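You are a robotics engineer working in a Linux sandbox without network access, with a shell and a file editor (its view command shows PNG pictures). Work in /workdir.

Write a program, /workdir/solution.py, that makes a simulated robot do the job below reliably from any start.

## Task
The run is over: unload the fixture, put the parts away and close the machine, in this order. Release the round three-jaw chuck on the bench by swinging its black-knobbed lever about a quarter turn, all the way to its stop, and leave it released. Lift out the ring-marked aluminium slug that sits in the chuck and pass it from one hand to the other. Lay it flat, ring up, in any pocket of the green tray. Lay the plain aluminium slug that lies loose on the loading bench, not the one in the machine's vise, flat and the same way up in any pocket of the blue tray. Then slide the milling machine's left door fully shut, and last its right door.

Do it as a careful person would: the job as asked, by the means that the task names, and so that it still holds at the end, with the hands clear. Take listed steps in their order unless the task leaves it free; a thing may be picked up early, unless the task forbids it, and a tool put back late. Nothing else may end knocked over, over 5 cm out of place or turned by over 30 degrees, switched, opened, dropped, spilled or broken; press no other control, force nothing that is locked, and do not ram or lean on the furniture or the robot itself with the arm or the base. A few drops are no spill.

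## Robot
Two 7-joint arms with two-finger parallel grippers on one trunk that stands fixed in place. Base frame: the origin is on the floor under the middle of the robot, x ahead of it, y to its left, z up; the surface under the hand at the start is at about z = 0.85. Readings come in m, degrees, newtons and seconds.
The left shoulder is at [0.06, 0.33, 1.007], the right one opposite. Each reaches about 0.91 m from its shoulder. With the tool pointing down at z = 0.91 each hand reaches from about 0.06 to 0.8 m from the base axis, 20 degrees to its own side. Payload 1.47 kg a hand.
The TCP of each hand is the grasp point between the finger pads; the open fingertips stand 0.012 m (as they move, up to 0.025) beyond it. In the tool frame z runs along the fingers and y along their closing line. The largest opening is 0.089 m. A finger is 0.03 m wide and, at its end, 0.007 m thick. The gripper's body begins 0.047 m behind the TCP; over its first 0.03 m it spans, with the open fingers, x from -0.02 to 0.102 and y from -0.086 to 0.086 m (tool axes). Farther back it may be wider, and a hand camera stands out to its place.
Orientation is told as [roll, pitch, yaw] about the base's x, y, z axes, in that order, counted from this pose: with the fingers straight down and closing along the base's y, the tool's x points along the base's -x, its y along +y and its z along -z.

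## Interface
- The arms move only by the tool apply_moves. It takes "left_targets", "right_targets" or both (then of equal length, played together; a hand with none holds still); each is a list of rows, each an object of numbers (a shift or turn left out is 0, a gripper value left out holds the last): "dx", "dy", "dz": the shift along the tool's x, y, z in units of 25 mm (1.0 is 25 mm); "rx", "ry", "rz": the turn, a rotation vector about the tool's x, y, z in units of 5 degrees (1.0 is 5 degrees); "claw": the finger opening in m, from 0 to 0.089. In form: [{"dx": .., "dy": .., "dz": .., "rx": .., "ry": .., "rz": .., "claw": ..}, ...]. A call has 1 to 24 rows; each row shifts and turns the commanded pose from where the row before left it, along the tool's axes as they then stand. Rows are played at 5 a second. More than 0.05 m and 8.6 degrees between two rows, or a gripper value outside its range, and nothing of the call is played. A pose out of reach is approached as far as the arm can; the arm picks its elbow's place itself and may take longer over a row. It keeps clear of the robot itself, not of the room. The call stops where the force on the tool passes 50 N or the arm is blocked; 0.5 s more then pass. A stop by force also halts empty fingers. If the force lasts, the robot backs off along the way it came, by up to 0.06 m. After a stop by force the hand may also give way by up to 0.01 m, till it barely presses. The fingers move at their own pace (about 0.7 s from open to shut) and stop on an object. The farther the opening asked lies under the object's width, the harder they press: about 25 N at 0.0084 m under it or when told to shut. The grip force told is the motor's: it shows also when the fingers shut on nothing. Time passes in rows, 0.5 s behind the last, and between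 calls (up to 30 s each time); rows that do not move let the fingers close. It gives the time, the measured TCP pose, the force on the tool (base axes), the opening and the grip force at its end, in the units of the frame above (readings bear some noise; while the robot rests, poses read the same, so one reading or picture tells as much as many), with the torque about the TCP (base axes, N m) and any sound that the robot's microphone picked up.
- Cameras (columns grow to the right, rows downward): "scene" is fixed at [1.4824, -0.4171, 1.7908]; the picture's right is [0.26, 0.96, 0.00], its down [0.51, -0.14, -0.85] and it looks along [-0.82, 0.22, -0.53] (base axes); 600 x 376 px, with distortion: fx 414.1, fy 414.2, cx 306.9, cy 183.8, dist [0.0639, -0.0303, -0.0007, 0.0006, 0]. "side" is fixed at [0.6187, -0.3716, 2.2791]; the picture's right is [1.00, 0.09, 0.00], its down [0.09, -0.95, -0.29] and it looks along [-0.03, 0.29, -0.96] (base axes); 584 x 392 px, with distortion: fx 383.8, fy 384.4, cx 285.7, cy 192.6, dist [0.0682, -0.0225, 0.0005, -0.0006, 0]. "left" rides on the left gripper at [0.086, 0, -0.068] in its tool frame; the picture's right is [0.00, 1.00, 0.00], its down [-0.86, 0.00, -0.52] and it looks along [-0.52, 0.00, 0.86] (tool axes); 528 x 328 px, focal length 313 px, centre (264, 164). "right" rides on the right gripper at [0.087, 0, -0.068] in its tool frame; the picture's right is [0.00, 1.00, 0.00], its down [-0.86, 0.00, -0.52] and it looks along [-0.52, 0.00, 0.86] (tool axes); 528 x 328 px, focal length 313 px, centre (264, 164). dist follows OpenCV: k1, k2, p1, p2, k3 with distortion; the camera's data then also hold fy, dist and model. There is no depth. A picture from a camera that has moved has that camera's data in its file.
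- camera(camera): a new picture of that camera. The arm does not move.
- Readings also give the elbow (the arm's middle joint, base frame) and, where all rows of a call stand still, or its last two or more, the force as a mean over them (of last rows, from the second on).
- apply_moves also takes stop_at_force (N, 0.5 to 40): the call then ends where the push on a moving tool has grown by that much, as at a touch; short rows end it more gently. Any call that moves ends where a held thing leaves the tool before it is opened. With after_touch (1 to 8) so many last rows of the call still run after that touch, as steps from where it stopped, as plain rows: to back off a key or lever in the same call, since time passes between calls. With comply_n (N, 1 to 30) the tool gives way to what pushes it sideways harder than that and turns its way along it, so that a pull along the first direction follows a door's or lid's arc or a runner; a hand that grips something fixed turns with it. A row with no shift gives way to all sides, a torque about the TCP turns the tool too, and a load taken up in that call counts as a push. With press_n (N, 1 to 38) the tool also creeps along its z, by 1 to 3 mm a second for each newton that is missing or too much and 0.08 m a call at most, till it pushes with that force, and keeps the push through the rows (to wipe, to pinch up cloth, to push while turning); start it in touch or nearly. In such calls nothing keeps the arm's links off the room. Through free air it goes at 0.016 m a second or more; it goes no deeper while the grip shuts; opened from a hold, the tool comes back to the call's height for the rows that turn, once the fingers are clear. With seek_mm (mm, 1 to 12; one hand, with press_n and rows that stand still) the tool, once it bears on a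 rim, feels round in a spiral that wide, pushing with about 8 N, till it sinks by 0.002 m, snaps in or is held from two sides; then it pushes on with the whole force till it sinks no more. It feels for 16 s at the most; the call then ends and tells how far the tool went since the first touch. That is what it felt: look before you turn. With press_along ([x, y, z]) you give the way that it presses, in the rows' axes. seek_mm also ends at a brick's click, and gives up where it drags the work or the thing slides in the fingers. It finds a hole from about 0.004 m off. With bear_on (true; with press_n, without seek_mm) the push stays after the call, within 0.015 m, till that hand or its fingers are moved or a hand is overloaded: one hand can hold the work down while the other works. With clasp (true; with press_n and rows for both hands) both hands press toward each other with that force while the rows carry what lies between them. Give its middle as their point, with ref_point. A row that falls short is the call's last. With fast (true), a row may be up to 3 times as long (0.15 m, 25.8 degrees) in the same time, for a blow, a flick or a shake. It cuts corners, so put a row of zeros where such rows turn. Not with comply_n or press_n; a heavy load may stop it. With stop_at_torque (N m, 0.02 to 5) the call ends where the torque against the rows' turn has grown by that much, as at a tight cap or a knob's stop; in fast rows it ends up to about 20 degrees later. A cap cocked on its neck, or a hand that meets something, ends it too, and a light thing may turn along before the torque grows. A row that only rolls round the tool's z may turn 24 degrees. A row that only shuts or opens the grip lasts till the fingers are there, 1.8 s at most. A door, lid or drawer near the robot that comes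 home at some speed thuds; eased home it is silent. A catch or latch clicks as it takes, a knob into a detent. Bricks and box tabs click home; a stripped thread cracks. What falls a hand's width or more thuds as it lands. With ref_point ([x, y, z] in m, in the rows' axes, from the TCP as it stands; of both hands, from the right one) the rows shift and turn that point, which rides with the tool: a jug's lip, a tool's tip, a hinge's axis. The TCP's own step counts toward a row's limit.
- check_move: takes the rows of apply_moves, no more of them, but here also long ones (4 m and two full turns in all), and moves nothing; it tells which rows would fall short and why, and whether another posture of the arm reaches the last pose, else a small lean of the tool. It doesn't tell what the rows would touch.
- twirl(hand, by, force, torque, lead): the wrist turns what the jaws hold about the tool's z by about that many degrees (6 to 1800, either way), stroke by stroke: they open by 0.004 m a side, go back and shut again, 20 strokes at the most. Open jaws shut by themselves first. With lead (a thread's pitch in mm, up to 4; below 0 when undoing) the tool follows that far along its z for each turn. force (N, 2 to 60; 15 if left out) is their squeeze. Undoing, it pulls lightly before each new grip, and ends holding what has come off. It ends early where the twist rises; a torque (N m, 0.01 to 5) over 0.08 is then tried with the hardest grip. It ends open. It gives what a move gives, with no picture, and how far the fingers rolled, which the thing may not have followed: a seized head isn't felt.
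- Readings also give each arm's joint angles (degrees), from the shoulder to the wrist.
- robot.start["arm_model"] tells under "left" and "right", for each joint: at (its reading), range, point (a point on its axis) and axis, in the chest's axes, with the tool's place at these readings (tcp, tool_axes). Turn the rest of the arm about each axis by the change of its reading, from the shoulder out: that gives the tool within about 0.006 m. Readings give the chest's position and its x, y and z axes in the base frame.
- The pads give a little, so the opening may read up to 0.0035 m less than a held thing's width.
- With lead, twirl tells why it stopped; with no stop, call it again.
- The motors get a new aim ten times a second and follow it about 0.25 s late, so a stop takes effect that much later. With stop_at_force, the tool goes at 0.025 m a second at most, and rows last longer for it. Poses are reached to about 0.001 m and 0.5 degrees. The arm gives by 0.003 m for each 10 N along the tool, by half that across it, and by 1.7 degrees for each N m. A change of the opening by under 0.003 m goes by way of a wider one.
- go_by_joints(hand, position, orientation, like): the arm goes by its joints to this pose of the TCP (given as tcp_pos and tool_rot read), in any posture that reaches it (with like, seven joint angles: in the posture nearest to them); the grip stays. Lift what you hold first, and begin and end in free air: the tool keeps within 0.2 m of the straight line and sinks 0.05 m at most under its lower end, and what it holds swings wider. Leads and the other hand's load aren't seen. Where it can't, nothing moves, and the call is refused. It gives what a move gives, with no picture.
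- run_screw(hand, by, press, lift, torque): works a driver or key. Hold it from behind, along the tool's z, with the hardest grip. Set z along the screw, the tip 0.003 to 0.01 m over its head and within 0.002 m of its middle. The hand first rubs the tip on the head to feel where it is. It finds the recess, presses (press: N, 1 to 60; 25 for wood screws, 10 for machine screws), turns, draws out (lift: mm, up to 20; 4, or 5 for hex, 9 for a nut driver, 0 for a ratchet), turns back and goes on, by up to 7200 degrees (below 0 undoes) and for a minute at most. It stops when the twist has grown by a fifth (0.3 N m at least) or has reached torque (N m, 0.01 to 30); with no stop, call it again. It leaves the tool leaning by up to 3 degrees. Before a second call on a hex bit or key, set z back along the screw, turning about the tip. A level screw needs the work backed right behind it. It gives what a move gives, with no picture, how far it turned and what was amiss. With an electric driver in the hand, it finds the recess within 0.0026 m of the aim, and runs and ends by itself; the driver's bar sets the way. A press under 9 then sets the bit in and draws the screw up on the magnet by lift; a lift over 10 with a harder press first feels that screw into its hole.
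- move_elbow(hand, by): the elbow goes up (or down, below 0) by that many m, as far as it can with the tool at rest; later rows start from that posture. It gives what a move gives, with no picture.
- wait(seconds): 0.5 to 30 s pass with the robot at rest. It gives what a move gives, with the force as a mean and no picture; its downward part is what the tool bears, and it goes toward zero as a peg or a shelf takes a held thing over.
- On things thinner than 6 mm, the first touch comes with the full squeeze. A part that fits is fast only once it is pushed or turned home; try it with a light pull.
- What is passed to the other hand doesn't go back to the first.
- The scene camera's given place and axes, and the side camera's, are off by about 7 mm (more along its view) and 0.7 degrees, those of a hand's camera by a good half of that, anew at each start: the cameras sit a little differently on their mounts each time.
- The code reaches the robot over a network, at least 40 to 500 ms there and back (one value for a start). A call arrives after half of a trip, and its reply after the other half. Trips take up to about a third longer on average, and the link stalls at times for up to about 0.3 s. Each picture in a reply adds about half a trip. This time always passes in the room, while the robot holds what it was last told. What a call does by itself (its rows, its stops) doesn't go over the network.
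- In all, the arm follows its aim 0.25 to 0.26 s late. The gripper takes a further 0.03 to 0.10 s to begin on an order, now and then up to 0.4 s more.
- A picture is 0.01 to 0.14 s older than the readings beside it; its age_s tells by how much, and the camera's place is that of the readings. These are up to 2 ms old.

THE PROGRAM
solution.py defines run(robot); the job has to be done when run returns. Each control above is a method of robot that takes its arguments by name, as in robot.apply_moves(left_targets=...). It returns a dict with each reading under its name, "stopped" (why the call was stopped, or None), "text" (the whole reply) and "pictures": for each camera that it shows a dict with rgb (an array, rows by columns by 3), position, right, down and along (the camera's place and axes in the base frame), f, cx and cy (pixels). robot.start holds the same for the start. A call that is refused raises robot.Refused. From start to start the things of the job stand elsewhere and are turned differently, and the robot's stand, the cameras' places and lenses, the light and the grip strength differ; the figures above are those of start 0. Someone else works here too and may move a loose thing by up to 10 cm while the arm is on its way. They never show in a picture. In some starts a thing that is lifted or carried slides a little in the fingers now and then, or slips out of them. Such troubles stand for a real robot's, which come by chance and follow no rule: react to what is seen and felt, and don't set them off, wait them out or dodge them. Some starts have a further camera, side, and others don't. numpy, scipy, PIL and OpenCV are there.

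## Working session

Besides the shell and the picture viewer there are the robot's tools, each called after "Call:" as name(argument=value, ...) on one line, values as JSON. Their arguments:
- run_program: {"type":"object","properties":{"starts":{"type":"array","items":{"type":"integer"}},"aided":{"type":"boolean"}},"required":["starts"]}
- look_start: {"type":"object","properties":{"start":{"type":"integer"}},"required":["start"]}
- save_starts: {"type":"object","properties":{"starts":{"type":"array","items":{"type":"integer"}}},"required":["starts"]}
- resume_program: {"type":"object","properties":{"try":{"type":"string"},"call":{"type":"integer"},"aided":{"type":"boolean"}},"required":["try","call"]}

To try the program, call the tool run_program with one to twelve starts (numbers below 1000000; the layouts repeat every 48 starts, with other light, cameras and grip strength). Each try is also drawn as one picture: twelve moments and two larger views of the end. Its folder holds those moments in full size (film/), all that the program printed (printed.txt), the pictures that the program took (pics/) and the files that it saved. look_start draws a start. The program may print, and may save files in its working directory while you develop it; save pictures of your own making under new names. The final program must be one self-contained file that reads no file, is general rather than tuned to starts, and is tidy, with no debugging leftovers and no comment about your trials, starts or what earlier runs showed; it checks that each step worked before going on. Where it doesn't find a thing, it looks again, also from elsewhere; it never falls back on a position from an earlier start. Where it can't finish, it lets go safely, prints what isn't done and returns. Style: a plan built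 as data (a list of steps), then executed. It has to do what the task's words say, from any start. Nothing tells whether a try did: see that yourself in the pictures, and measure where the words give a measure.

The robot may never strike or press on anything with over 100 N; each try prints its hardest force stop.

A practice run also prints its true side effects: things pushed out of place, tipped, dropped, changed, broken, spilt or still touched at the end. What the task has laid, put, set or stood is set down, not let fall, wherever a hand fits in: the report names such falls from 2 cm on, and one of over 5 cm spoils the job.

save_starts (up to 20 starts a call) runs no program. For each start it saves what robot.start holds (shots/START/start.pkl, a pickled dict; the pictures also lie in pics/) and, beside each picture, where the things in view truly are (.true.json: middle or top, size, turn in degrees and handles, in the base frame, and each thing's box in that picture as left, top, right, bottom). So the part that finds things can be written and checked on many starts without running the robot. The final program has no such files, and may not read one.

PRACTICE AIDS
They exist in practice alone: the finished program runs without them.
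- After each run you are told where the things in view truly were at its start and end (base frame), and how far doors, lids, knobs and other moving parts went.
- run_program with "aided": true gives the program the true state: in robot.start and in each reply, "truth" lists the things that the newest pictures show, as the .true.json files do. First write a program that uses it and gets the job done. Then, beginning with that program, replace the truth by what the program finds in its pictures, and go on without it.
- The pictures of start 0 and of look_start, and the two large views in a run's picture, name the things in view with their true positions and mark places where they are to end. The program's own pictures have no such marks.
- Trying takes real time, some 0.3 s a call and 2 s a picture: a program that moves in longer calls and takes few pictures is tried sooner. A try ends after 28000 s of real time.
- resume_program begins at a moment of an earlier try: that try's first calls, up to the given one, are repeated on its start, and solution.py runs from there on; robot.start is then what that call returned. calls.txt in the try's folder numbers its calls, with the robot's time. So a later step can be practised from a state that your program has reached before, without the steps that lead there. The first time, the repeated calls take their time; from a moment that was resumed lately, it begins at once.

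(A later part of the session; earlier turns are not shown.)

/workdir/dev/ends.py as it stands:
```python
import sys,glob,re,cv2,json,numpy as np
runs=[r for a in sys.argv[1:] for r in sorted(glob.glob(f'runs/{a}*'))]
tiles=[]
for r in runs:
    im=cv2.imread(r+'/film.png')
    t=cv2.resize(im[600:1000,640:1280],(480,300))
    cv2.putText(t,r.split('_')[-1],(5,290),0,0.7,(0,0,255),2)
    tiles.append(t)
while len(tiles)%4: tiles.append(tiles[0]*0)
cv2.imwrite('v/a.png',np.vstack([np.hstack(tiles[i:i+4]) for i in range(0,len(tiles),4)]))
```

View /workdir/v/a.png

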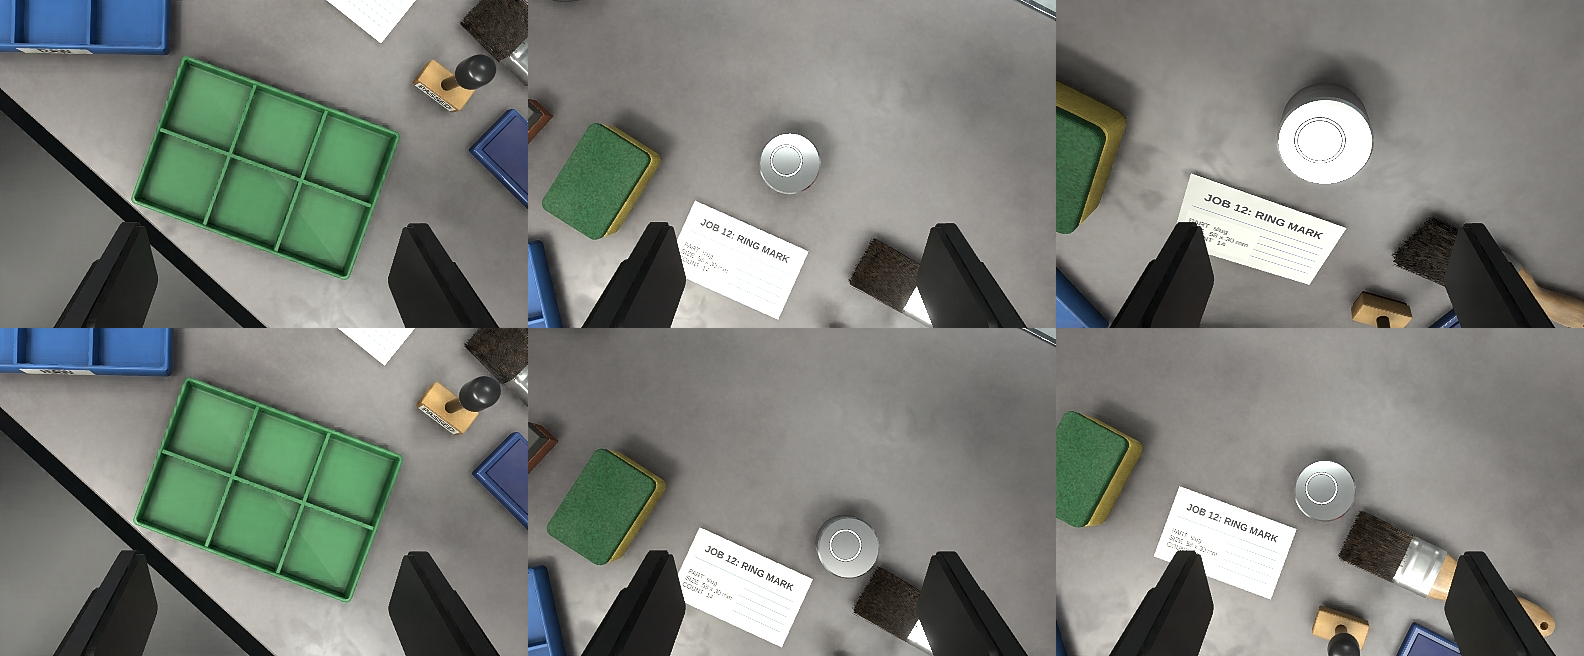

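Call:
run_program(starts=[4800,4849,4898,4947,4996,5045,5094,5143,5192,5241,5290,5339])

```text
start 4800: the program ran to its end; ended at 507 s after 212 calls; force stops 0; side effects: none; picture: runs/024_start4800/film.png
truly, at the start (base frame, m): chuck lever middle [0.539, 0.251, 0.896], turned to 90.3 degrees (shut 0.0, open 100.0); ring-marked aluminium slug middle [0.64, 0.31, 0.918], turned -90.0 degrees; done tray top [0.313, -0.378, 0.855], turned -122.0 degrees; round aluminium slug middle [0.434, 0.463, 0.865], turned -158.0 degrees; raw tray top [0.326, -0.047, 0.855], turned 14.0 degrees; left sliding door middle [0.969, 0.491, 1.372], slid to 0.353 (shut 0.0, open 0.353); right sliding door middle [0.969, -0.627, 1.372], slid to 0.353 (shut 0.0, open 0.353)
truly, at the end (base frame, m): chuck lever middle [0.582, 0.411, 0.896], turned to -0.0 degrees (shut 0.0, open 100.0); ring-marked aluminium slug middle [0.383, -0.337, 0.87], turned -83.0 degrees; done tray top [0.313, -0.378, 0.855], turned -122.0 degrees; round aluminium slug middle [0.389, 0.008, 0.87], turned 138.0 degrees; raw tray top [0.326, -0.047, 0.855], turned 14.0 degrees; left sliding door middle [0.969, 0.138, 1.372], slid to -0.0 (shut 0.0, open 0.353); right sliding door middle [0.969, -0.274, 1.372], slid to 0.0 (shut 0.0, open 0.353); green parts tray middle [0.313, -0.378, 0.859], turned -122.0 degrees; inspection stamp middle [0.525, -0.3, 0.885], turned -85.0 degrees; left chuck jaw middle [0.614, 0.355, 0.911], slid to -0.0 (shut 0.0, open 0.01); right chuck jaw middle [0.614, 0.265, 0.911], slid to -0.0 (shut 0.0, open 0.01); ink pad middle [0.525, -0.41, 0.856], turned -93.0 degrees; chip brush middle [0.61, -0.38, 0.858], turned 88.0 degrees; rear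 chuck jaw middle [0.692, 0.31, 0.911], slid to -0.0 (shut 0.0, open 0.01)
truly, parts that move: chuck lever turns from 0 (shut) to 100 (open) degrees: 90.3 at the start, -0 to 90.3 on the way, -0 at the end; left sliding door slides from 0 (shut) to 353 (open) mm: 353 at the start, -0 to 353 on the way, -0 at the end; right sliding door slides from 0 (shut) to 353 (open) mm: 353 at the start, -0 to 353 on the way, 0 at the end; left chuck jaw slides from 0 (shut) to 10 (open) mm: 7.9 at the start, -0 to 7.9 on the way, -0 at the end; right chuck jaw slides from 0 (shut) to 10 (open) mm: 7.9 at the start, -0 to 7.9 on the way, -0 at the end; rear chuck jaw slides from 0 (shut) to 10 (open) mm: 7.9 at the start, -0 to 7.9 on the way, -0 at the end; gauge plunger knob slides from 0 (shut) to 15 (open) mm: -0 at the start, -0 to -0 on the way, -0 at the end; air valve lever turns from 0 (shut) to 90 (open) degrees: 90 at the start, 90 to 90 on the way, 90 at the end
Trying again: the plain slug cannot be made out in the left hand.
Trying again: the plain slug left the left hand.
The job is done.

start 4849: the program ran to its end; ended at 477 s after 206 calls; force stops 0; side effects: none; picture: runs/024_start4849/film.png
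truly, at the start (base frame, m): chuck lever middle [0.539, 0.401, 0.896], turned to 90.3 degrees (shut 0.0, open 100.0); ring-marked aluminium slug middle [0.64, 0.46, 0.918], turned -90.0 degrees; done tray top [0.336, -0.103, 0.855], turned -56.0 degrees; round aluminium slug middle [0.267, 0.623, 0.865], turned 84.0 degrees; raw tray top [0.367, 0.207, 0.855], turned 100.0 degrees; left sliding door middle [0.969, 0.641, 1.372], slid to 0.353 (shut 0.0, open 0.353); right sliding door middle [0.969, -0.476, 1.372], slid to 0.353 (shut 0.0, open 0.353)
truly, at the end (base frame, m): chuck lever middle [0.582, 0.561, 0.896], turned to -0.0 degrees (shut 0.0, open 100.0); ring-marked aluminium slug middle [0.408, -0.145, 0.87], turned -98.0 degrees; done tray top [0.336, -0.103, 0.855], turned -56.0 degrees; round aluminium slug middle [0.32, 0.274, 0.87], turned 61.0 degrees; raw tray top [0.367, 0.207, 0.855], turned 99.0 degrees; left sliding door middle [0.969, 0.288, 1.372], slid to 0.0 (shut 0.0, open 0.353); right sliding door middle [0.969, -0.123, 1.372], slid to -0.0 (shut 0.0, open 0.353); blue parts tray middle [0.367, 0.207, 0.859], turned 99.0 degrees; right chuck jaw middle [0.614, 0.415, 0.911], slid to -0.0 (shut 0.0, open 0.01); ink pad middle [0.525, -0.26, 0.856], turned -93.0 degrees; oilstone middle [0.555, 0.25, 0.862], turned -15.0 degrees; inspection stamp middle [0.525, -0.15, 0.885], turned -85.0 degrees; left chuck jaw middle [0.614, 0.505, 0.911], slid to -0.0 (shut 0.0, open 0.01); green parts tray middle [0.336, -0.103, 0.859], turned -56.0 degrees; chip brush middle [0.61, -0.23, 0.858], turned 88.0 degrees
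truly, parts that move: chuck lever turns from 0 (shut) to 100 (open) degrees: 90.3 at the start, -0 to 90.3 on the way, -0 at the end; left sliding door slides from 0 (shut) to 353 (open) mm: 353 at the start, -0 to 353 on the way, 0 at the end; right sliding door slides from 0 (shut) to 353 (open) mm: 353 at the start, -0 to 353 on the way, -0 at the end; right chuck jaw slides from 0 (shut) to 10 (open) mm: 7.9 at the start, -0 to 7.9 on the way, -0 at the end; left chuck jaw slides from 0 (shut) to 10 (open) mm: 7.9 at the start, -0 to 7.9 on the way, -0 at the end; rear chuck jaw slides from 0 (shut) to 10 (open) mm: 7.9 at the start, -0 to 7.9 on the way, -0 at the end; gauge plunger knob slides from 0 (shut) to 15 (open) mm: -0 at the start, -0 to -0 on the way, -0 at the end; turn plus button slides from 0 (shut) to 4 (open) mm: -0 at the start, -0 to -0 on the way, -0 at the end
Trying again: the left hand did not get hold of the plain slug.
The job is done.

start 4898: the program ran to its end; ended at 422 s after 190 calls; force stops 0; side effects: none; picture: runs/024_start4898/film.png
truly, at the start (base frame, m): chuck lever middle [0.539, 0.401, 0.896], turned to 90.3 degrees (shut 0.0, open 100.0); ring-marked aluminium slug middle [0.64, 0.46, 0.918], turned -90.0 degrees; done tray top [0.332, -0.103, 0.855], turned 160.0 degrees; round aluminium slug middle [0.343, 0.476, 0.865], turned -108.0 degrees; raw tray top [0.337, 0.171, 0.855], turned 15.0 degrees; left sliding door middle [0.969, 0.641, 1.372], slid to 0.353 (shut 0.0, open 0.353); right sliding door middle [0.969, -0.476, 1.372], slid to 0.353 (shut 0.0, open 0.353); ink pad middle [0.525, -0.26, 0.856], turned -93.0 degrees; green parts tray middle [0.332, -0.103, 0.859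], turned 160.0 degrees; inspection stamp middle [0.525, -0.15, 0.885], turned -85.0 degrees
truly, at the end (base frame, m): chuck lever middle [0.582, 0.561, 0.896], turned to -0.0 degrees (shut 0.0, open 100.0); ring-marked aluminium slug middle [0.415, -0.092, 0.87], turned -77.0 degrees; done tray top [0.332, -0.103, 0.855], turned 160.0 degrees; round aluminium slug middle [0.399, 0.228, 0.87], turned -157.0 degrees; raw tray top [0.337, 0.171, 0.855], turned 15.0 degrees; left sliding door middle [0.969, 0.288, 1.372], slid to -0.0 (shut 0.0, open 0.353); right sliding door middle [0.969, -0.123, 1.372], slid to -0.0 (shut 0.0, open 0.353); right chuck jaw middle [0.614, 0.415, 0.911], slid to -0.0 (shut 0.0, open 0.01); ink pad middle [0.525, -0.26, 0.856], turned -93.0 degrees; blue parts tray middle [0.337, 0.171, 0.859], turned 15.0 degrees; oilstone middle [0.555, 0.25, 0.862], turned -15.0 degrees; inspection stamp middle [0.525, -0.15, 0.885], turned -85.0 degrees; left chuck jaw middle [0.614, 0.505, 0.911], slid to -0.0 (shut 0.0, open 0.01); green parts tray middle [0.332, -0.103, 0.859], turned 160.0 degrees; chip brush middle [0.61, -0.23, 0.858], turned 88.0 degrees
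truly, parts that move: chuck lever turns from 0 (shut) to 100 (open) degrees: 90.3 at the start, -0 to 90.3 on the way, -0 at the end; left sliding door slides from 0 (shut) to 353 (open) mm: 353 at the start, -0 to 353 on the way, -0 at the end; right sliding door slides from 0 (shut) to 353 (open) mm: 353 at the start, -0 to 353 on the way, -0 at the end; right chuck jaw slides from 0 (shut) to 10 (open) mm: 7.9 at the start, -0 to 7.9 on the way, -0 at the end; left chuck jaw slides from 0 (shut) to 10 (open) mm: 7.9 at the start, -0 to 7.9 on the way, -0 at the end; rear chuck jaw slides from 0 (shut) to 10 (open) mm: 7.9 at the start, -0 to 7.9 on the way, -0 at the end; gauge plunger knob slides from 0 (shut) to 15 (open) mm: -0 at the start, -0 to -0 on the way, -0 at the end; vise switch turns from 0 (shut) to 90 (open) degrees: 0 at the start, 0 to 0 on the way, 0 at the end
The job is done.

start 4947: the program ran to its end; ended at 383 s after 189 calls; force stops 0; side effects: none; picture: runs/024_start4947/film.png
truly, at the start (base frame, m): chuck lever middle [0.539, 0.301, 0.896], turned to 90.3 degrees (shut 0.0, open 100.0); ring-marked aluminium slug middle [0.64, 0.36, 0.918], turned -90.0 degrees; done tray top [0.332, -0.347, 0.855], turned -49.0 degrees; round aluminium slug middle [0.485, 0.417, 0.865], turned -99.0 degrees; raw tray top [0.363, 0.129, 0.855], turned 116.0 degrees; left sliding door middle [0.969, 0.541, 1.372], slid to 0.353 (shut 0.0, open 0.353); right sliding door middle [0.969, -0.576, 1.372], slid to 0.353 (shut 0.0, open 0.353)
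truly, at the end (base frame, m): chuck lever middle [0.582, 0.461, 0.896], turned to -0.0 degrees (shut 0.0, open 100.0); ring-marked aluminium slug middle [0.363, -0.322, 0.87], turned -119.0 degrees; done tray top [0.332, -0.347, 0.855], turned -49.0 degrees; round aluminium slug middle [0.365, 0.213, 0.87], turned -132.0 degrees; raw tray top [0.363, 0.129, 0.855], turned 116.0 degrees; left sliding door middle [0.969, 0.188, 1.372], slid to -0.0 (shut 0.0, open 0.353); right sliding door middle [0.969, -0.223, 1.372], slid to -0.0 (shut 0.0, open 0.353); green parts tray middle [0.332, -0.347, 0.859], turned -49.0 degrees; inspection stamp middle [0.525, -0.25, 0.885], turned -85.0 degrees; right chuck jaw middle [0.614, 0.315, 0.911], slid to -0.0 (shut 0.0, open 0.01); ink pad middle [0.525, -0.36, 0.856], turned -93.0 degrees; left chuck jaw middle [0.614, 0.405, 0.911], slid to -0.0 (shut 0.0, open 0.01); blue parts tray middle [0.363, 0.129, 0.859], turned 116.0 degrees; chip brush middle [0.61, -0.33, 0.858], turned 88.0 degrees; oilstone middle [0.555, 0.15, 0.862], turned -15.0 degrees; rear chuck jaw middle [0.692, 0.36, 0.911], slid to -0.0 (shut 0.0, open 0.01)
truly, parts that move: chuck lever turns from 0 (shut) to 100 (open) degrees: 90.3 at the start, -0 to 90.3 on the way, -0 at the end; left sliding door slides from 0 (shut) to 353 (open) mm: 353 at the start, -0 to 353 on the way, -0 at the end; right sliding door slides from 0 (shut) to 353 (open) mm: 353 at the start, -0 to 353 on the way, -0 at the end; right chuck jaw slides from 0 (shut) to 10 (open) mm: 7.9 at the start, -0 to 7.9 on the way, -0 at the end; left chuck jaw slides from 0 (shut) to 10 (open) mm: 7.9 at the start, -0 to 7.9 on the way, -0 at the end; rear chuck jaw slides from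 0 (shut) to 10 (open) mm: 7.9 at the start, -0 to 7.9 on the way, -0 at the end; gauge plunger knob slides from 0 (shut) to 15 (open) mm: -0 at the start, -0 to -0 on the way, -0 at the end; air valve lever turns from 0 (shut) to 90 (open) degrees: 90 at the start, 90 to 90 on the way, 90 at the end
The job is done.

start 4996: the program ran to its end; ended at 419 s after 186 calls; force stops 0; side effects: none; picture: runs/024_start4996/film.png
truly, at the start (base frame, m): chuck lever middle [0.539, 0.301, 0.896], turned to 90.3 degrees (shut 0.0, open 100.0); ring-marked aluminium slug middle [0.64, 0.36, 0.918], turned -90.0 degrees; done tray top [0.349, -0.301, 0.855], turned 81.0 degrees; round aluminium slug middle [0.411, 0.531, 0.865], turned -22.0 degrees; raw tray top [0.332, 0.164, 0.855], turned 49.0 degrees; left sliding door middle [0.969, 0.541, 1.372], slid to 0.353 (shut 0.0, open 0.353); right sliding door middle [0.969, -0.577, 1.372], slid to 0.353 (shut 0.0, open 0.353)
truly, at the end (base frame, m): chuck lever middle [0.582, 0.461, 0.896], turned to -0.0 degrees (shut 0.0, open 100.0); ring-marked aluminium slug middle [0.397, -0.232, 0.87], turned -91.0 degrees; done tray top [0.349, -0.301, 0.855], turned 81.0 degrees; round aluminium slug middle [0.353, 0.244, 0.87], turned -68.0 degrees; raw tray top [0.332, 0.164, 0.855], turned 49.0 degrees; left sliding door middle [0.969, 0.188, 1.372], slid to -0.0 (shut 0.0, open 0.353); right sliding door middle [0.969, -0.224, 1.372], slid to -0.0 (shut 0.0, open 0.353); green parts tray middle [0.349, -0.301, 0.859], turned 81.0 degrees; inspection stamp middle [0.525, -0.25, 0.885], turned -85.0 degrees; right chuck jaw middle [0.614, 0.315, 0.911], slid to -0.0 (shut 0.0, open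 0.01); ink pad middle [0.525, -0.36, 0.856], turned -93.0 degrees; left chuck jaw middle [0.614, 0.405, 0.911], slid to -0.0 (shut 0.0, open 0.01); blue parts tray middle [0.332, 0.164, 0.859], turned 49.0 degrees; chip brush middle [0.61, -0.33, 0.858], turned 88.0 degrees; oilstone middle [0.555, 0.15, 0.862], turned -15.0 degrees; rear chuck jaw middle [0.692, 0.36, 0.911], slid to -0.0 (shut 0.0, open 0.01)
truly, parts that move: chuck lever turns from 0 (shut) to 100 (open) degrees: 90.3 at the start, -0 to 90.3 on the way, -0 at the end; left sliding door slides from 0 (shut) to 353 (open) mm: 353 at the start, -0 to 353 on the way, -0 at the end; right sliding door slides from 0 (shut) to 353 (open) mm: 353 at the start, -0 to 353 on the way, -0 at the end; right chuck jaw slides from 0 (shut) to 10 (open) mm: 7.9 at the start, -0 to 7.9 on the way, -0 at the end; left chuck jaw slides from 0 (shut) to 10 (open) mm: 7.9 at the start, -0 to 7.9 on the way, -0 at the end; rear chuck jaw slides from 0 (shut) to 10 (open) mm: 7.9 at the start, -0 to 7.9 on the way, -0 at the end; gauge plunger knob slides from 0 (shut) to 15 (open) mm: -0 at the start, -0 to -0 on the way, -0 at the end; air valve lever turns from 0 (shut) to 90 (open) degrees: 90 at the start, 90 to 90 on the way, 90 at the end
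The job is done.

start 5045: the program ran to its end; ended at 383 s after 189 calls; force stops 0; side effects: none; picture: runs/024_start5045/film.png
truly, at the start (base frame, m): chuck lever middle [0.539, 0.301, 0.896], turned to 90.3 degrees (shut 0.0, open 100.0); ring-marked aluminium slug middle [0.64, 0.36, 0.918], turned -90.0 degrees; done tray top [0.347, -0.3, 0.855], turned -21.0 degrees; round aluminium slug middle [0.3, 0.481, 0.865], turned 156.0 degrees; raw tray top [0.409, 0.087, 0.855], turned 87.0 degrees; left sliding door middle [0.969, 0.541, 1.372], slid to 0.353 (shut 0.0, open 0.353); right sliding door middle [0.969, -0.577, 1.372], slid to 0.353 (shut 0.0, open 0.353)
truly, at the end (base frame, m): chuck lever middle [0.582, 0.461, 0.896], turned to -0.0 degrees (shut 0.0, open 100.0); ring-marked aluminium slug middle [0.426, -0.292, 0.87], turned -96.0 degrees; done tray top [0.347, -0.3, 0.855], turned -21.0 degrees; round aluminium slug middle [0.375, 0.162, 0.87], turned 96.0 degrees; raw tray top [0.409, 0.087, 0.855], turned 87.0 degrees; left sliding door middle [0.969, 0.188, 1.372], slid to 0.0 (shut 0.0, open 0.353); right sliding door middle [0.969, -0.224, 1.372], slid to 0.0 (shut 0.0, open 0.353); green parts tray middle [0.347, -0.3, 0.859], turned -21.0 degrees; inspection stamp middle [0.525, -0.25, 0.885], turned -85.0 degrees; right chuck jaw middle [0.614, 0.315, 0.911], slid to -0.0 (shut 0.0, open 0.01); ink pad middle [0.525, -0.36, 0.856], turned -93.0 degrees; left chuck jaw middle [0.614, 0.405, 0.911], slid to -0.0 (shut 0.0, open 0.01); chip brush middle [0.61, -0.33, 0.858], turned 88.0 degrees; oilstone middle [0.555, 0.15, 0.862], turned -15.0 degrees; blue parts tray middle [0.409, 0.087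, 0.859], turned 87.0 degrees; rear chuck jaw middle [0.692, 0.36, 0.911], slid to -0.0 (shut 0.0, open 0.01)
truly, parts that move: chuck lever turns from 0 (shut) to 100 (open) degrees: 90.3 at the start, -0 to 90.3 on the way, -0 at the end; left sliding door slides from 0 (shut) to 353 (open) mm: 353 at the start, -0 to 353 on the way, 0 at the end; right sliding door slides from 0 (shut) to 353 (open) mm: 353 at the start, -0 to 353 on the way, 0 at the end; right chuck jaw slides from 0 (shut) to 10 (open) mm: 7.9 at the start, -0 to 7.9 on the way, -0 at the end; left chuck jaw slides from 0 (shut) to 10 (open) mm: 7.9 at the start, -0 to 7.9 on the way, -0 at the end; rear chuck jaw slides from 0 (shut) to 10 (open) mm: 7.9 at the start, -0 to 7.9 on the way, -0 at the end; gauge plunger knob slides from 0 (shut) to 15 (open) mm: -0 at the start, -0 to -0 on the way, -0 at the end; air valve lever turns from 0 (shut) to 90 (open) degrees: 90 at the start, 90 to 90 on the way, 90 at the end
The job is done.

start 5094: the program ran to its end; ended at 405 s after 188 calls; force stops 0; side effects: none; picture: runs/024_start5094/film.png
truly, at the start (base frame, m): chuck lever middle [0.539, 0.301, 0.896], turned to 90.3 degrees (shut 0.0, open 100.0); ring-marked aluminium slug middle [0.64, 0.36, 0.918], turned -90.0 degrees; done tray top [0.348, -0.362, 0.855], turned 68.0 degrees; round aluminium slug middle [0.292, 0.281, 0.865], turned -132.0 degrees; raw tray top [0.353, 0.012, 0.855], turned -145.0 degrees; left sliding door middle [0.969, 0.541, 1.372], slid to 0.353 (shut 0.0, open 0.353); right sliding door middle [0.969, -0.577, 1.372], slid to 0.353 (shut 0.0, open 0.353)
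truly, at the end (base frame, m): chuck lever middle [0.582, 0.461, 0.896], turned to -0.0 degrees (shut 0.0, open 100.0); ring-marked aluminium slug middle [0.411, -0.308, 0.87], turned -63.0 degrees; done tray top [0.348, -0.362, 0.855], turned 68.0 degrees; round aluminium slug middle [0.393, 0.084, 0.87], turned -157.0 degrees; raw tray top [0.353, 0.012, 0.855], turned -145.0 degrees; left sliding door middle [0.969, 0.188, 1.372], slid to 0.0 (shut 0.0, open 0.353); right sliding door middle [0.969, -0.224, 1.372], slid to -0.0 (shut 0.0, open 0.353); green parts tray middle [0.348, -0.362, 0.859], turned 68.0 degrees; inspection stamp middle [0.525, -0.25, 0.885], turned -85.0 degrees; right chuck jaw middle [0.614, 0.315, 0.911], slid to -0.0 (shut 0.0, open 0.01); ink pad middle [0.525, -0.36, 0.856], turned -93.0 degrees; left chuck jaw middle [0.614, 0.405, 0.911], slid to -0.0 (shut 0.0, open 0.01); chip brush middle [0.61, -0.33, 0.858], turned 88.0 degrees; oilstone middle [0.555, 0.15, 0.862], turned -15.0 degrees; rear chuck jaw middle [0.692, 0.36, 0.911], slid to -0.0 (shut 0.0, open 0.01)
truly, parts that move: chuck lever turns from 0 (shut) to 100 (open) degrees: 90.3 at the start, -0 to 90.3 on the way, -0 at the end; left sliding door slides from 0 (shut) to 353 (open) mm: 353 at the start, -0 to 353 on the way, 0 at the end; right sliding door slides from 0 (shut) to 353 (open) mm: 353 at the start, -0 to 353 on the way, -0 at the end; right chuck jaw slides from 0 (shut) to 10 (open) mm: 7.9 at the start, -0 to 7.9 on the way, -0 at the end; left chuck jaw slides from 0 (shut) to 10 (open) mm: 7.9 at the start, -0 to 7.9 on the way, -0 at the end; rear chuck jaw slides from 0 (shut) to 10 (open) mm: 7.9 at the start, -0 to 7.9 on the way, -0 at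 the end; gauge plunger knob slides from 0 (shut) to 15 (open) mm: -0 at the start, -0 to -0 on the way, -0 at the end; clamp drawer slides from 0 (shut) to 380 (open) mm: 0 at the start, 0 to 0 on the way, 0 at the end
The job is done.

start 5143: the program ran to its end; ended at 439 s after 198 calls; force stops 0; side effects: none; picture: runs/024_start5143/film.png
truly, at the start (base frame, m): chuck lever middle [0.539, 0.251, 0.896], turned to 90.3 degrees (shut 0.0, open 100.0); ring-marked aluminium slug middle [0.64, 0.31, 0.918], turned -90.0 degrees; done tray top [0.388, -0.302, 0.855], turned -91.0 degrees; round aluminium slug middle [0.351, 0.293, 0.865], turned 67.0 degrees; raw tray top [0.324, 0.004, 0.855], turned 174.0 degrees; left sliding door middle [0.969, 0.491, 1.372], slid to 0.353 (shut 0.0, open 0.353); right sliding door middle [0.969, -0.627, 1.372], slid to 0.353 (shut 0.0, open 0.353)
truly, at the end (base frame, m): chuck lever middle [0.582, 0.411, 0.896], turned to -0.0 degrees (shut 0.0, open 100.0); ring-marked aluminium slug middle [0.428, -0.227, 0.87], turned -88.0 degrees; done tray top [0.388, -0.301, 0.855], turned -91.0 degrees; round aluminium slug middle [0.401, 0.034, 0.87], turned 28.0 degrees; raw tray top [0.324, 0.004, 0.855], turned 174.0 degrees; left sliding door middle [0.969, 0.138, 1.372], slid to 0.0 (shut 0.0, open 0.353); right sliding door middle [0.969, -0.274, 1.372], slid to -0.0 (shut 0.0, open 0.353); green parts tray middle [0.388, -0.301, 0.859], turned -91.0 degrees; inspection stamp middle [0.525, -0.3, 0.885], turned -85.0 degrees; left chuck jaw middle [0.614, 0.355, 0.911], slid to -0.0 (shut 0.0, open 0.01); right chuck jaw middle [0.614, 0.265, 0.911], slid to -0.0 (shut 0.0, open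 0.01); ink pad middle [0.525, -0.41, 0.856], turned -93.0 degrees; chip brush middle [0.61, -0.38, 0.858], turned 88.0 degrees; rear chuck jaw middle [0.692, 0.31, 0.911], slid to -0.0 (shut 0.0, open 0.01)
truly, parts that move: chuck lever turns from 0 (shut) to 100 (open) degrees: 90.3 at the start, -0 to 90.3 on the way, -0 at the end; left sliding door slides from 0 (shut) to 353 (open) mm: 353 at the start, -0 to 353 on the way, 0 at the end; right sliding door slides from 0 (shut) to 353 (open) mm: 353 at the start, -0 to 353 on the way, -0 at the end; left chuck jaw slides from 0 (shut) to 10 (open) mm: 7.9 at the start, -0 to 7.9 on the way, -0 at the end; right chuck jaw slides from 0 (shut) to 10 (open) mm: 7.9 at the start, -0 to 7.9 on the way, -0 at the end; rear chuck jaw slides from 0 (shut) to 10 (open) mm: 7.9 at the start, -0 to 7.9 on the way, -0 at the end; gauge plunger knob slides from 0 (shut) to 15 (open) mm: -0 at the start, -0 to -0 on the way, -0 at the end; air valve lever turns from 0 (shut) to 90 (open) degrees: 90 at the start, 90 to 90 on the way, 90 at the end
Trying again: the left hand was stopped on its way.
The job is done.

start 5192: the program ran to its end; ended at 413 s after 197 calls; force stops 0; side effects: none; picture: runs/024_start5192/film.png
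truly, at the start (base frame, m): chuck lever middle [0.539, 0.301, 0.896], turned to 90.3 degrees (shut 0.0, open 100.0); ring-marked aluminium slug middle [0.64, 0.36, 0.918], turned -90.0 degrees; done tray top [0.342, -0.296, 0.855], turned -135.0 degrees; round aluminium slug middle [0.313, 0.327, 0.865], turned 173.0 degrees; raw tray top [0.373, 0.134, 0.855], turned 179.0 degrees; left sliding door middle [0.969, 0.541, 1.372], slid to 0.353 (shut 0.0, open 0.353); right sliding door middle [0.969, -0.577, 1.372], slid to 0.353 (shut 0.0, open 0.353)
truly, at the end (base frame, m): chuck lever middle [0.582, 0.461, 0.896], turned to -0.0 degrees (shut 0.0, open 100.0); ring-marked aluminium slug middle [0.421, -0.271, 0.87], turned -79.0 degrees; done tray top [0.342, -0.296, 0.855], turned -135.0 degrees; round aluminium slug middle [0.299, 0.173, 0.87], turned 175.0 degrees; raw tray top [0.373, 0.134, 0.855], turned 179.0 degrees; left sliding door middle [0.969, 0.188, 1.372], slid to 0.0 (shut 0.0, open 0.353); right sliding door middle [0.969, -0.224, 1.372], slid to -0.0 (shut 0.0, open 0.353); green parts tray middle [0.342, -0.296, 0.859], turned -135.0 degrees; inspection stamp middle [0.525, -0.25, 0.885], turned -85.0 degrees; right chuck jaw middle [0.614, 0.315, 0.911], slid to -0.0 (shut 0.0, open 0.01); ink pad middle [0.525, -0.36, 0.856], turned -93.0 degrees; left chuck jaw middle [0.614, 0.405, 0.911], slid to -0.0 (shut 0.0, open 0.01); blue parts tray middle [0.373, 0.134, 0.859], turned 179.0 degrees; chip brush middle [0.61, -0.33, 0.858], turned 88.0 degrees; oilstone middle [0.555, 0.15, 0.862], turned -15.0 degrees; rear chuck jaw middle [0.692, 0.36, 0.911], slid to -0.0 (shut 0.0, open 0.01)
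truly, parts that move: chuck lever turns from 0 (shut) to 100 (open) degrees: 90.3 at the start, -0 to 90.3 on the way, -0 at the end; left sliding door slides from 0 (shut) to 353 (open) mm: 353 at the start, -0 to 353 on the way, 0 at the end; right sliding door slides from 0 (shut) to 353 (open) mm: 353 at the start, -0 to 353 on the way, -0 at the end; right chuck jaw slides from 0 (shut) to 10 (open) mm: 7.9 at the start, -0 to 7.9 on the way, -0 at the end; left chuck jaw slides from 0 (shut) to 10 (open) mm: 7.9 at the start, -0 to 7.9 on the way, -0 at the end; rear chuck jaw slides from 0 (shut) to 10 (open) mm: 7.9 at the start, -0 to 7.9 on the way, -0 at the end; gauge plunger knob slides from 0 (shut) to 15 (open) mm: -0 at the start, -0 to -0 on the way, -0 at the end; air valve lever turns from 0 (shut) to 90 (open) degrees: 90 at the start, 90 to 90 on the way, 90 at the end
Trying again: the left hand was stopped on its way.
The job is done.

start 5241: the program ran to its end; ended at 434 s after 188 calls; force stops 0; side effects: none; picture: runs/024_start5241/film.png
truly, at the start (base frame, m): chuck lever middle [0.539, 0.301, 0.896], turned to 90.3 degrees (shut 0.0, open 100.0); ring-marked aluminium slug middle [0.64, 0.36, 0.918], turned -90.0 degrees; done tray top [0.305, -0.296, 0.855], turned 69.0 degrees; round aluminium slug middle [0.353, 0.397, 0.865], turned -17.0 degrees; raw tray top [0.33, 0.119, 0.855], turned -85.0 degrees; left sliding door middle [0.969, 0.541, 1.372], slid to 0.353 (shut 0.0, open 0.353); right sliding door middle [0.969, -0.576, 1.372], slid to 0.353 (shut 0.0, open 0.353)
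truly, at the end (base frame, m): chuck lever middle [0.582, 0.461, 0.896], turned to -0.0 degrees (shut 0.0, open 100.0); ring-marked aluminium slug middle [0.368, -0.239, 0.87], turned -82.0 degrees; done tray top [0.305, -0.296, 0.855], turned 69.0 degrees; round aluminium slug middle [0.36, 0.195, 0.87], turned -54.0 degrees; raw tray top [0.33, 0.119, 0.855], turned -85.0 degrees; left sliding door middle [0.969, 0.188, 1.372], slid to -0.0 (shut 0.0, open 0.353); right sliding door middle [0.969, -0.223, 1.372], slid to -0.0 (shut 0.0, open 0.353); green parts tray middle [0.305, -0.296, 0.859], turned 69.0 degrees; inspection stamp middle [0.525, -0.25, 0.885], turned -85.0 degrees; right chuck jaw middle [0.614, 0.315, 0.911], slid to -0.0 (shut 0.0, open 0.01); ink pad middle [0.525, -0.36, 0.856], turned -93.0 degrees; left chuck jaw middle [0.614, 0.405, 0.911], slid to -0.0 (shut 0.0, open 0.01); blue parts tray middle [0.33, 0.119, 0.859], turned -85.0 degrees; chip brush middle [0.61, -0.33, 0.858], turned 88.0 degrees; oilstone middle [0.555, 0.15, 0.862], turned -15.0 degrees; rear chuck jaw middle [0.692, 0.36, 0.911], slid to -0.0 (shut 0.0, open 0.01)
truly, parts that move: chuck lever turns from 0 (shut) to 100 (open) degrees: 90.3 at the start, -0 to 90.3 on the way, -0 at the end; left sliding door slides from 0 (shut) to 353 (open) mm: 353 at the start, -0 to 353 on the way, -0 at the end; right sliding door slides from 0 (shut) to 353 (open) mm: 353 at the start, -0 to 353 on the way, -0 at the end; right chuck jaw slides from 0 (shut) to 10 (open) mm: 7.9 at the start, -0 to 7.9 on the way, -0 at the end; left chuck jaw slides from 0 (shut) to 10 (open) mm: 7.9 at the start, -0 to 7.9 on the way, -0 at the end; rear chuck jaw slides from 0 (shut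) to 10 (open) mm: 7.9 at the start, -0 to 7.9 on the way, -0 at the end; gauge plunger knob slides from 0 (shut) to 15 (open) mm: -0 at the start, -0 to -0 on the way, -0 at the end; tool drawer slides from 0 (shut) to 380 (open) mm: 0 at the start, 0 to 0 on the way, 0 at the end
The job is done.

start 5290: the program ran to its end; ended at 489 s after 199 calls; force stops 0; side effects: none; picture: runs/024_start5290/film.png
truly, at the start (base frame, m): chuck lever middle [0.539, 0.301, 0.896], turned to 90.3 degrees (shut 0.0, open 100.0); ring-marked aluminium slug middle [0.64, 0.36, 0.918], turned -90.0 degrees; done tray top [0.327, -0.384, 0.855], turned 158.0 degrees; round aluminium slug middle [0.461, 0.251, 0.865], turned -162.0 degrees; raw tray top [0.319, 0.219, 0.855], turned 88.0 degrees; left sliding door middle [0.969, 0.541, 1.372], slid to 0.353 (shut 0.0, open 0.353); right sliding door middle [0.969, -0.577, 1.372], slid to 0.353 (shut 0.0, open 0.353)
truly, at the end (base frame, m): chuck lever middle [0.582, 0.461, 0.896], turned to -0.0 degrees (shut 0.0, open 100.0); ring-marked aluminium slug middle [0.272, -0.321, 0.87], turned -131.0 degrees; done tray top [0.327, -0.384, 0.855], turned 158.0 degrees; round aluminium slug middle [0.361, 0.292, 0.87], turned -158.0 degrees; raw tray top [0.319, 0.219, 0.855], turned 88.0 degrees; left sliding door middle [0.969, 0.188, 1.372], slid to -0.0 (shut 0.0, open 0.353); right sliding door middle [0.969, -0.224, 1.372], slid to 0.0 (shut 0.0, open 0.353); green parts tray middle [0.327, -0.384, 0.859], turned 158.0 degrees; blue parts tray middle [0.319, 0.219, 0.859], turned 88.0 degrees; inspection stamp middle [0.525, -0.25, 0.885], turned -85.0 degrees; right chuck jaw middle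 [0.614, 0.315, 0.911], slid to -0.0 (shut 0.0, open 0.01); ink pad middle [0.525, -0.36, 0.856], turned -93.0 degrees; left chuck jaw middle [0.614, 0.405, 0.911], slid to -0.0 (shut 0.0, open 0.01); chip brush middle [0.61, -0.33, 0.858], turned 88.0 degrees; oilstone middle [0.555, 0.15, 0.862], turned -15.0 degrees; rear chuck jaw middle [0.692, 0.36, 0.911], slid to -0.0 (shut 0.0, open 0.01)
truly, parts that move: chuck lever turns from 0 (shut) to 100 (open) degrees: 90.3 at the start, -0 to 90.3 on the way, -0 at the end; left sliding door slides from 0 (shut) to 353 (open) mm: 353 at the start, -0 to 353 on the way, -0 at the end; right sliding door slides from 0 (shut) to 353 (open) mm: 353 at the start, -0 to 353 on the way, 0 at the end; right chuck jaw slides from 0 (shut) to 10 (open) mm: 7.9 at the start, -0 to 7.9 on the way, -0 at the end; left chuck jaw slides from 0 (shut) to 10 (open) mm: 7.9 at the start, -0 to 7.9 on the way, -0 at the end; rear chuck jaw slides from 0 (shut) to 10 (open) mm: 7.9 at the start, -0 to 7.9 on the way, -0 at the end; gauge plunger knob slides from 0 (shut) to 15 (open) mm: -0 at the start, -0 to -0 on the way, -0 at the end; air valve lever turns from 0 (shut) to 90 (open) degrees: 90 at the start, 90 to 90 on the way, 90 at the end
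Trying again: the right hand did not get hold of the ring-marked slug.
The job is done.

start 5339: the program ran to its end; ended at 460 s after 209 calls; force stops 0; side effects: none; picture: runs/024_start5339/film.png
truly, at the start (base frame, m): chuck lever middle [0.539, 0.301, 0.896], turned to 90.3 degrees (shut 0.0, open 100.0); ring-marked aluminium slug middle [0.64, 0.36, 0.918], turned -90.0 degrees; done tray top [0.282, -0.334, 0.855], turned 87.0 degrees; round aluminium slug middle [0.538, 0.454, 0.865], turned -8.0 degrees; raw tray top [0.364, 0.053, 0.855], turned 100.0 degrees; left sliding door middle [0.969, 0.541, 1.372], slid to 0.353 (shut 0.0, open 0.353); right sliding door middle [0.969, -0.577, 1.372], slid to 0.353 (shut 0.0, open 0.353)
truly, at the end (base frame, m): chuck lever middle [0.582, 0.461, 0.896], turned to -0.0 degrees (shut 0.0, open 100.0); ring-marked aluminium slug middle [0.324, -0.262, 0.87], turned 0.0 degrees; done tray top [0.282, -0.334, 0.855], turned 87.0 degrees; round aluminium slug middle [0.388, 0.131, 0.87], turned -42.0 degrees; raw tray top [0.364, 0.053, 0.855], turned 100.0 degrees; left sliding door middle [0.969, 0.188, 1.372], slid to -0.0 (shut 0.0, open 0.353); right sliding door middle [0.969, -0.224, 1.372], slid to -0.0 (shut 0.0, open 0.353); green parts tray middle [0.282, -0.334, 0.859], turned 87.0 degrees; inspection stamp middle [0.525, -0.25, 0.885], turned -85.0 degrees; right chuck jaw middle [0.614, 0.315, 0.911], slid to -0.0 (shut 0.0, open 0.01); ink pad middle [0.525, -0.36, 0.856], turned -93.0 degrees; left chuck jaw middle [0.614, 0.405, 0.911], slid to -0.0 (shut 0.0, open 0.01); chip brush middle [0.61, -0.33, 0.858], turned 88.0 degrees; oilstone middle [0.555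, 0.15, 0.862], turned -15.0 degrees; rear chuck jaw middle [0.692, 0.36, 0.911], slid to -0.0 (shut 0.0, open 0.01)
truly, parts that move: chuck lever turns from 0 (shut) to 100 (open) degrees: 90.3 at the start, -0 to 90.3 on the way, -0 at the end; left sliding door slides from 0 (shut) to 353 (open) mm: 353 at the start, -0 to 353 on the way, -0 at the end; right sliding door slides from 0 (shut) to 353 (open) mm: 353 at the start, -0 to 353 on the way, -0 at the end; right chuck jaw slides from 0 (shut) to 10 (open) mm: 7.9 at the start, -0 to 7.9 on the way, -0 at the end; left chuck jaw slides from 0 (shut) to 10 (open) mm: 7.9 at the start, -0 to 7.9 on the way, -0 at the end; rear chuck jaw slides from 0 (shut) to 10 (open) mm: 7.9 at the start, -0 to 7.9 on the way, -0 at the end; gauge plunger knob slides from 0 (shut) to 15 (open) mm: -0 at the start, -0 to -0 on the way, -0 at the end; air valve lever turns from 0 (shut) to 90 (open) degrees: 90 at the start, 90 to 90 on the way, 90 at the end
Trying again: the ring-marked slug left the left hand.
The job is done.
```

```bash
cd /workdir && python dev/ends.py 024 && cp v/a.png v/b.png && cat > dev/strip.py <<'E'
import sys,glob,cv2,numpy as np,os
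tiles=[]
for a in sys.argv[1:]:
    r,side,lo,hi=a.split(':')
    for f in sorted(glob.glob(f'runs/{r}/pics/*_{side}.png')):
        i=int(os.path.basename(f)[:3])
        if int(lo)<=i<=int(hi):
            t=cv2.resize(cv2.imread(f),(396,246)); cv2.putText(t,f"{r.split('start')[1]}:{i}",(5,20),0,0.6,(0,0,255),2); tiles.append(t)
while len(tiles)%4: tiles.append(tiles[0]*0)
cv2.imwrite('v/a.png',np.vstack([np.hstack(tiles[i:i+4]) for i in range(0,len(tiles),4)]))
E
ls runs/024_start4800/pics | grep png | tr '\n' ' '; python dev/strip.py 024_start4800:left:108:166
```

```text
000_left.png 000_right.png 000_scene.png 000_side.png 001_left.png 002_right.png 004_left.png 007_right.png 011_left.png 013_left.png 026_left.png 034_left.png 037_left.png 039_left.png 047_left.png 056_left.png 078_right.png 081_right.png 084_right.png 091_right.png 095_right.png 097_right.png 100_right.png 105_right.png 112_left.png 116_left.png 118_left.png 125_left.png 134_left.png 137_left.png 140_left.png 142_left.png 149_left.png 152_left.png 154_left.png 158_left.png 162_left.png 167_left.png 169_left.png 171_left.png 174_left.png 176_left.png 179_left.png 187_right.png 189_right.png 191_right.png 194_right.png 197_right.png 199_right.png 
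```

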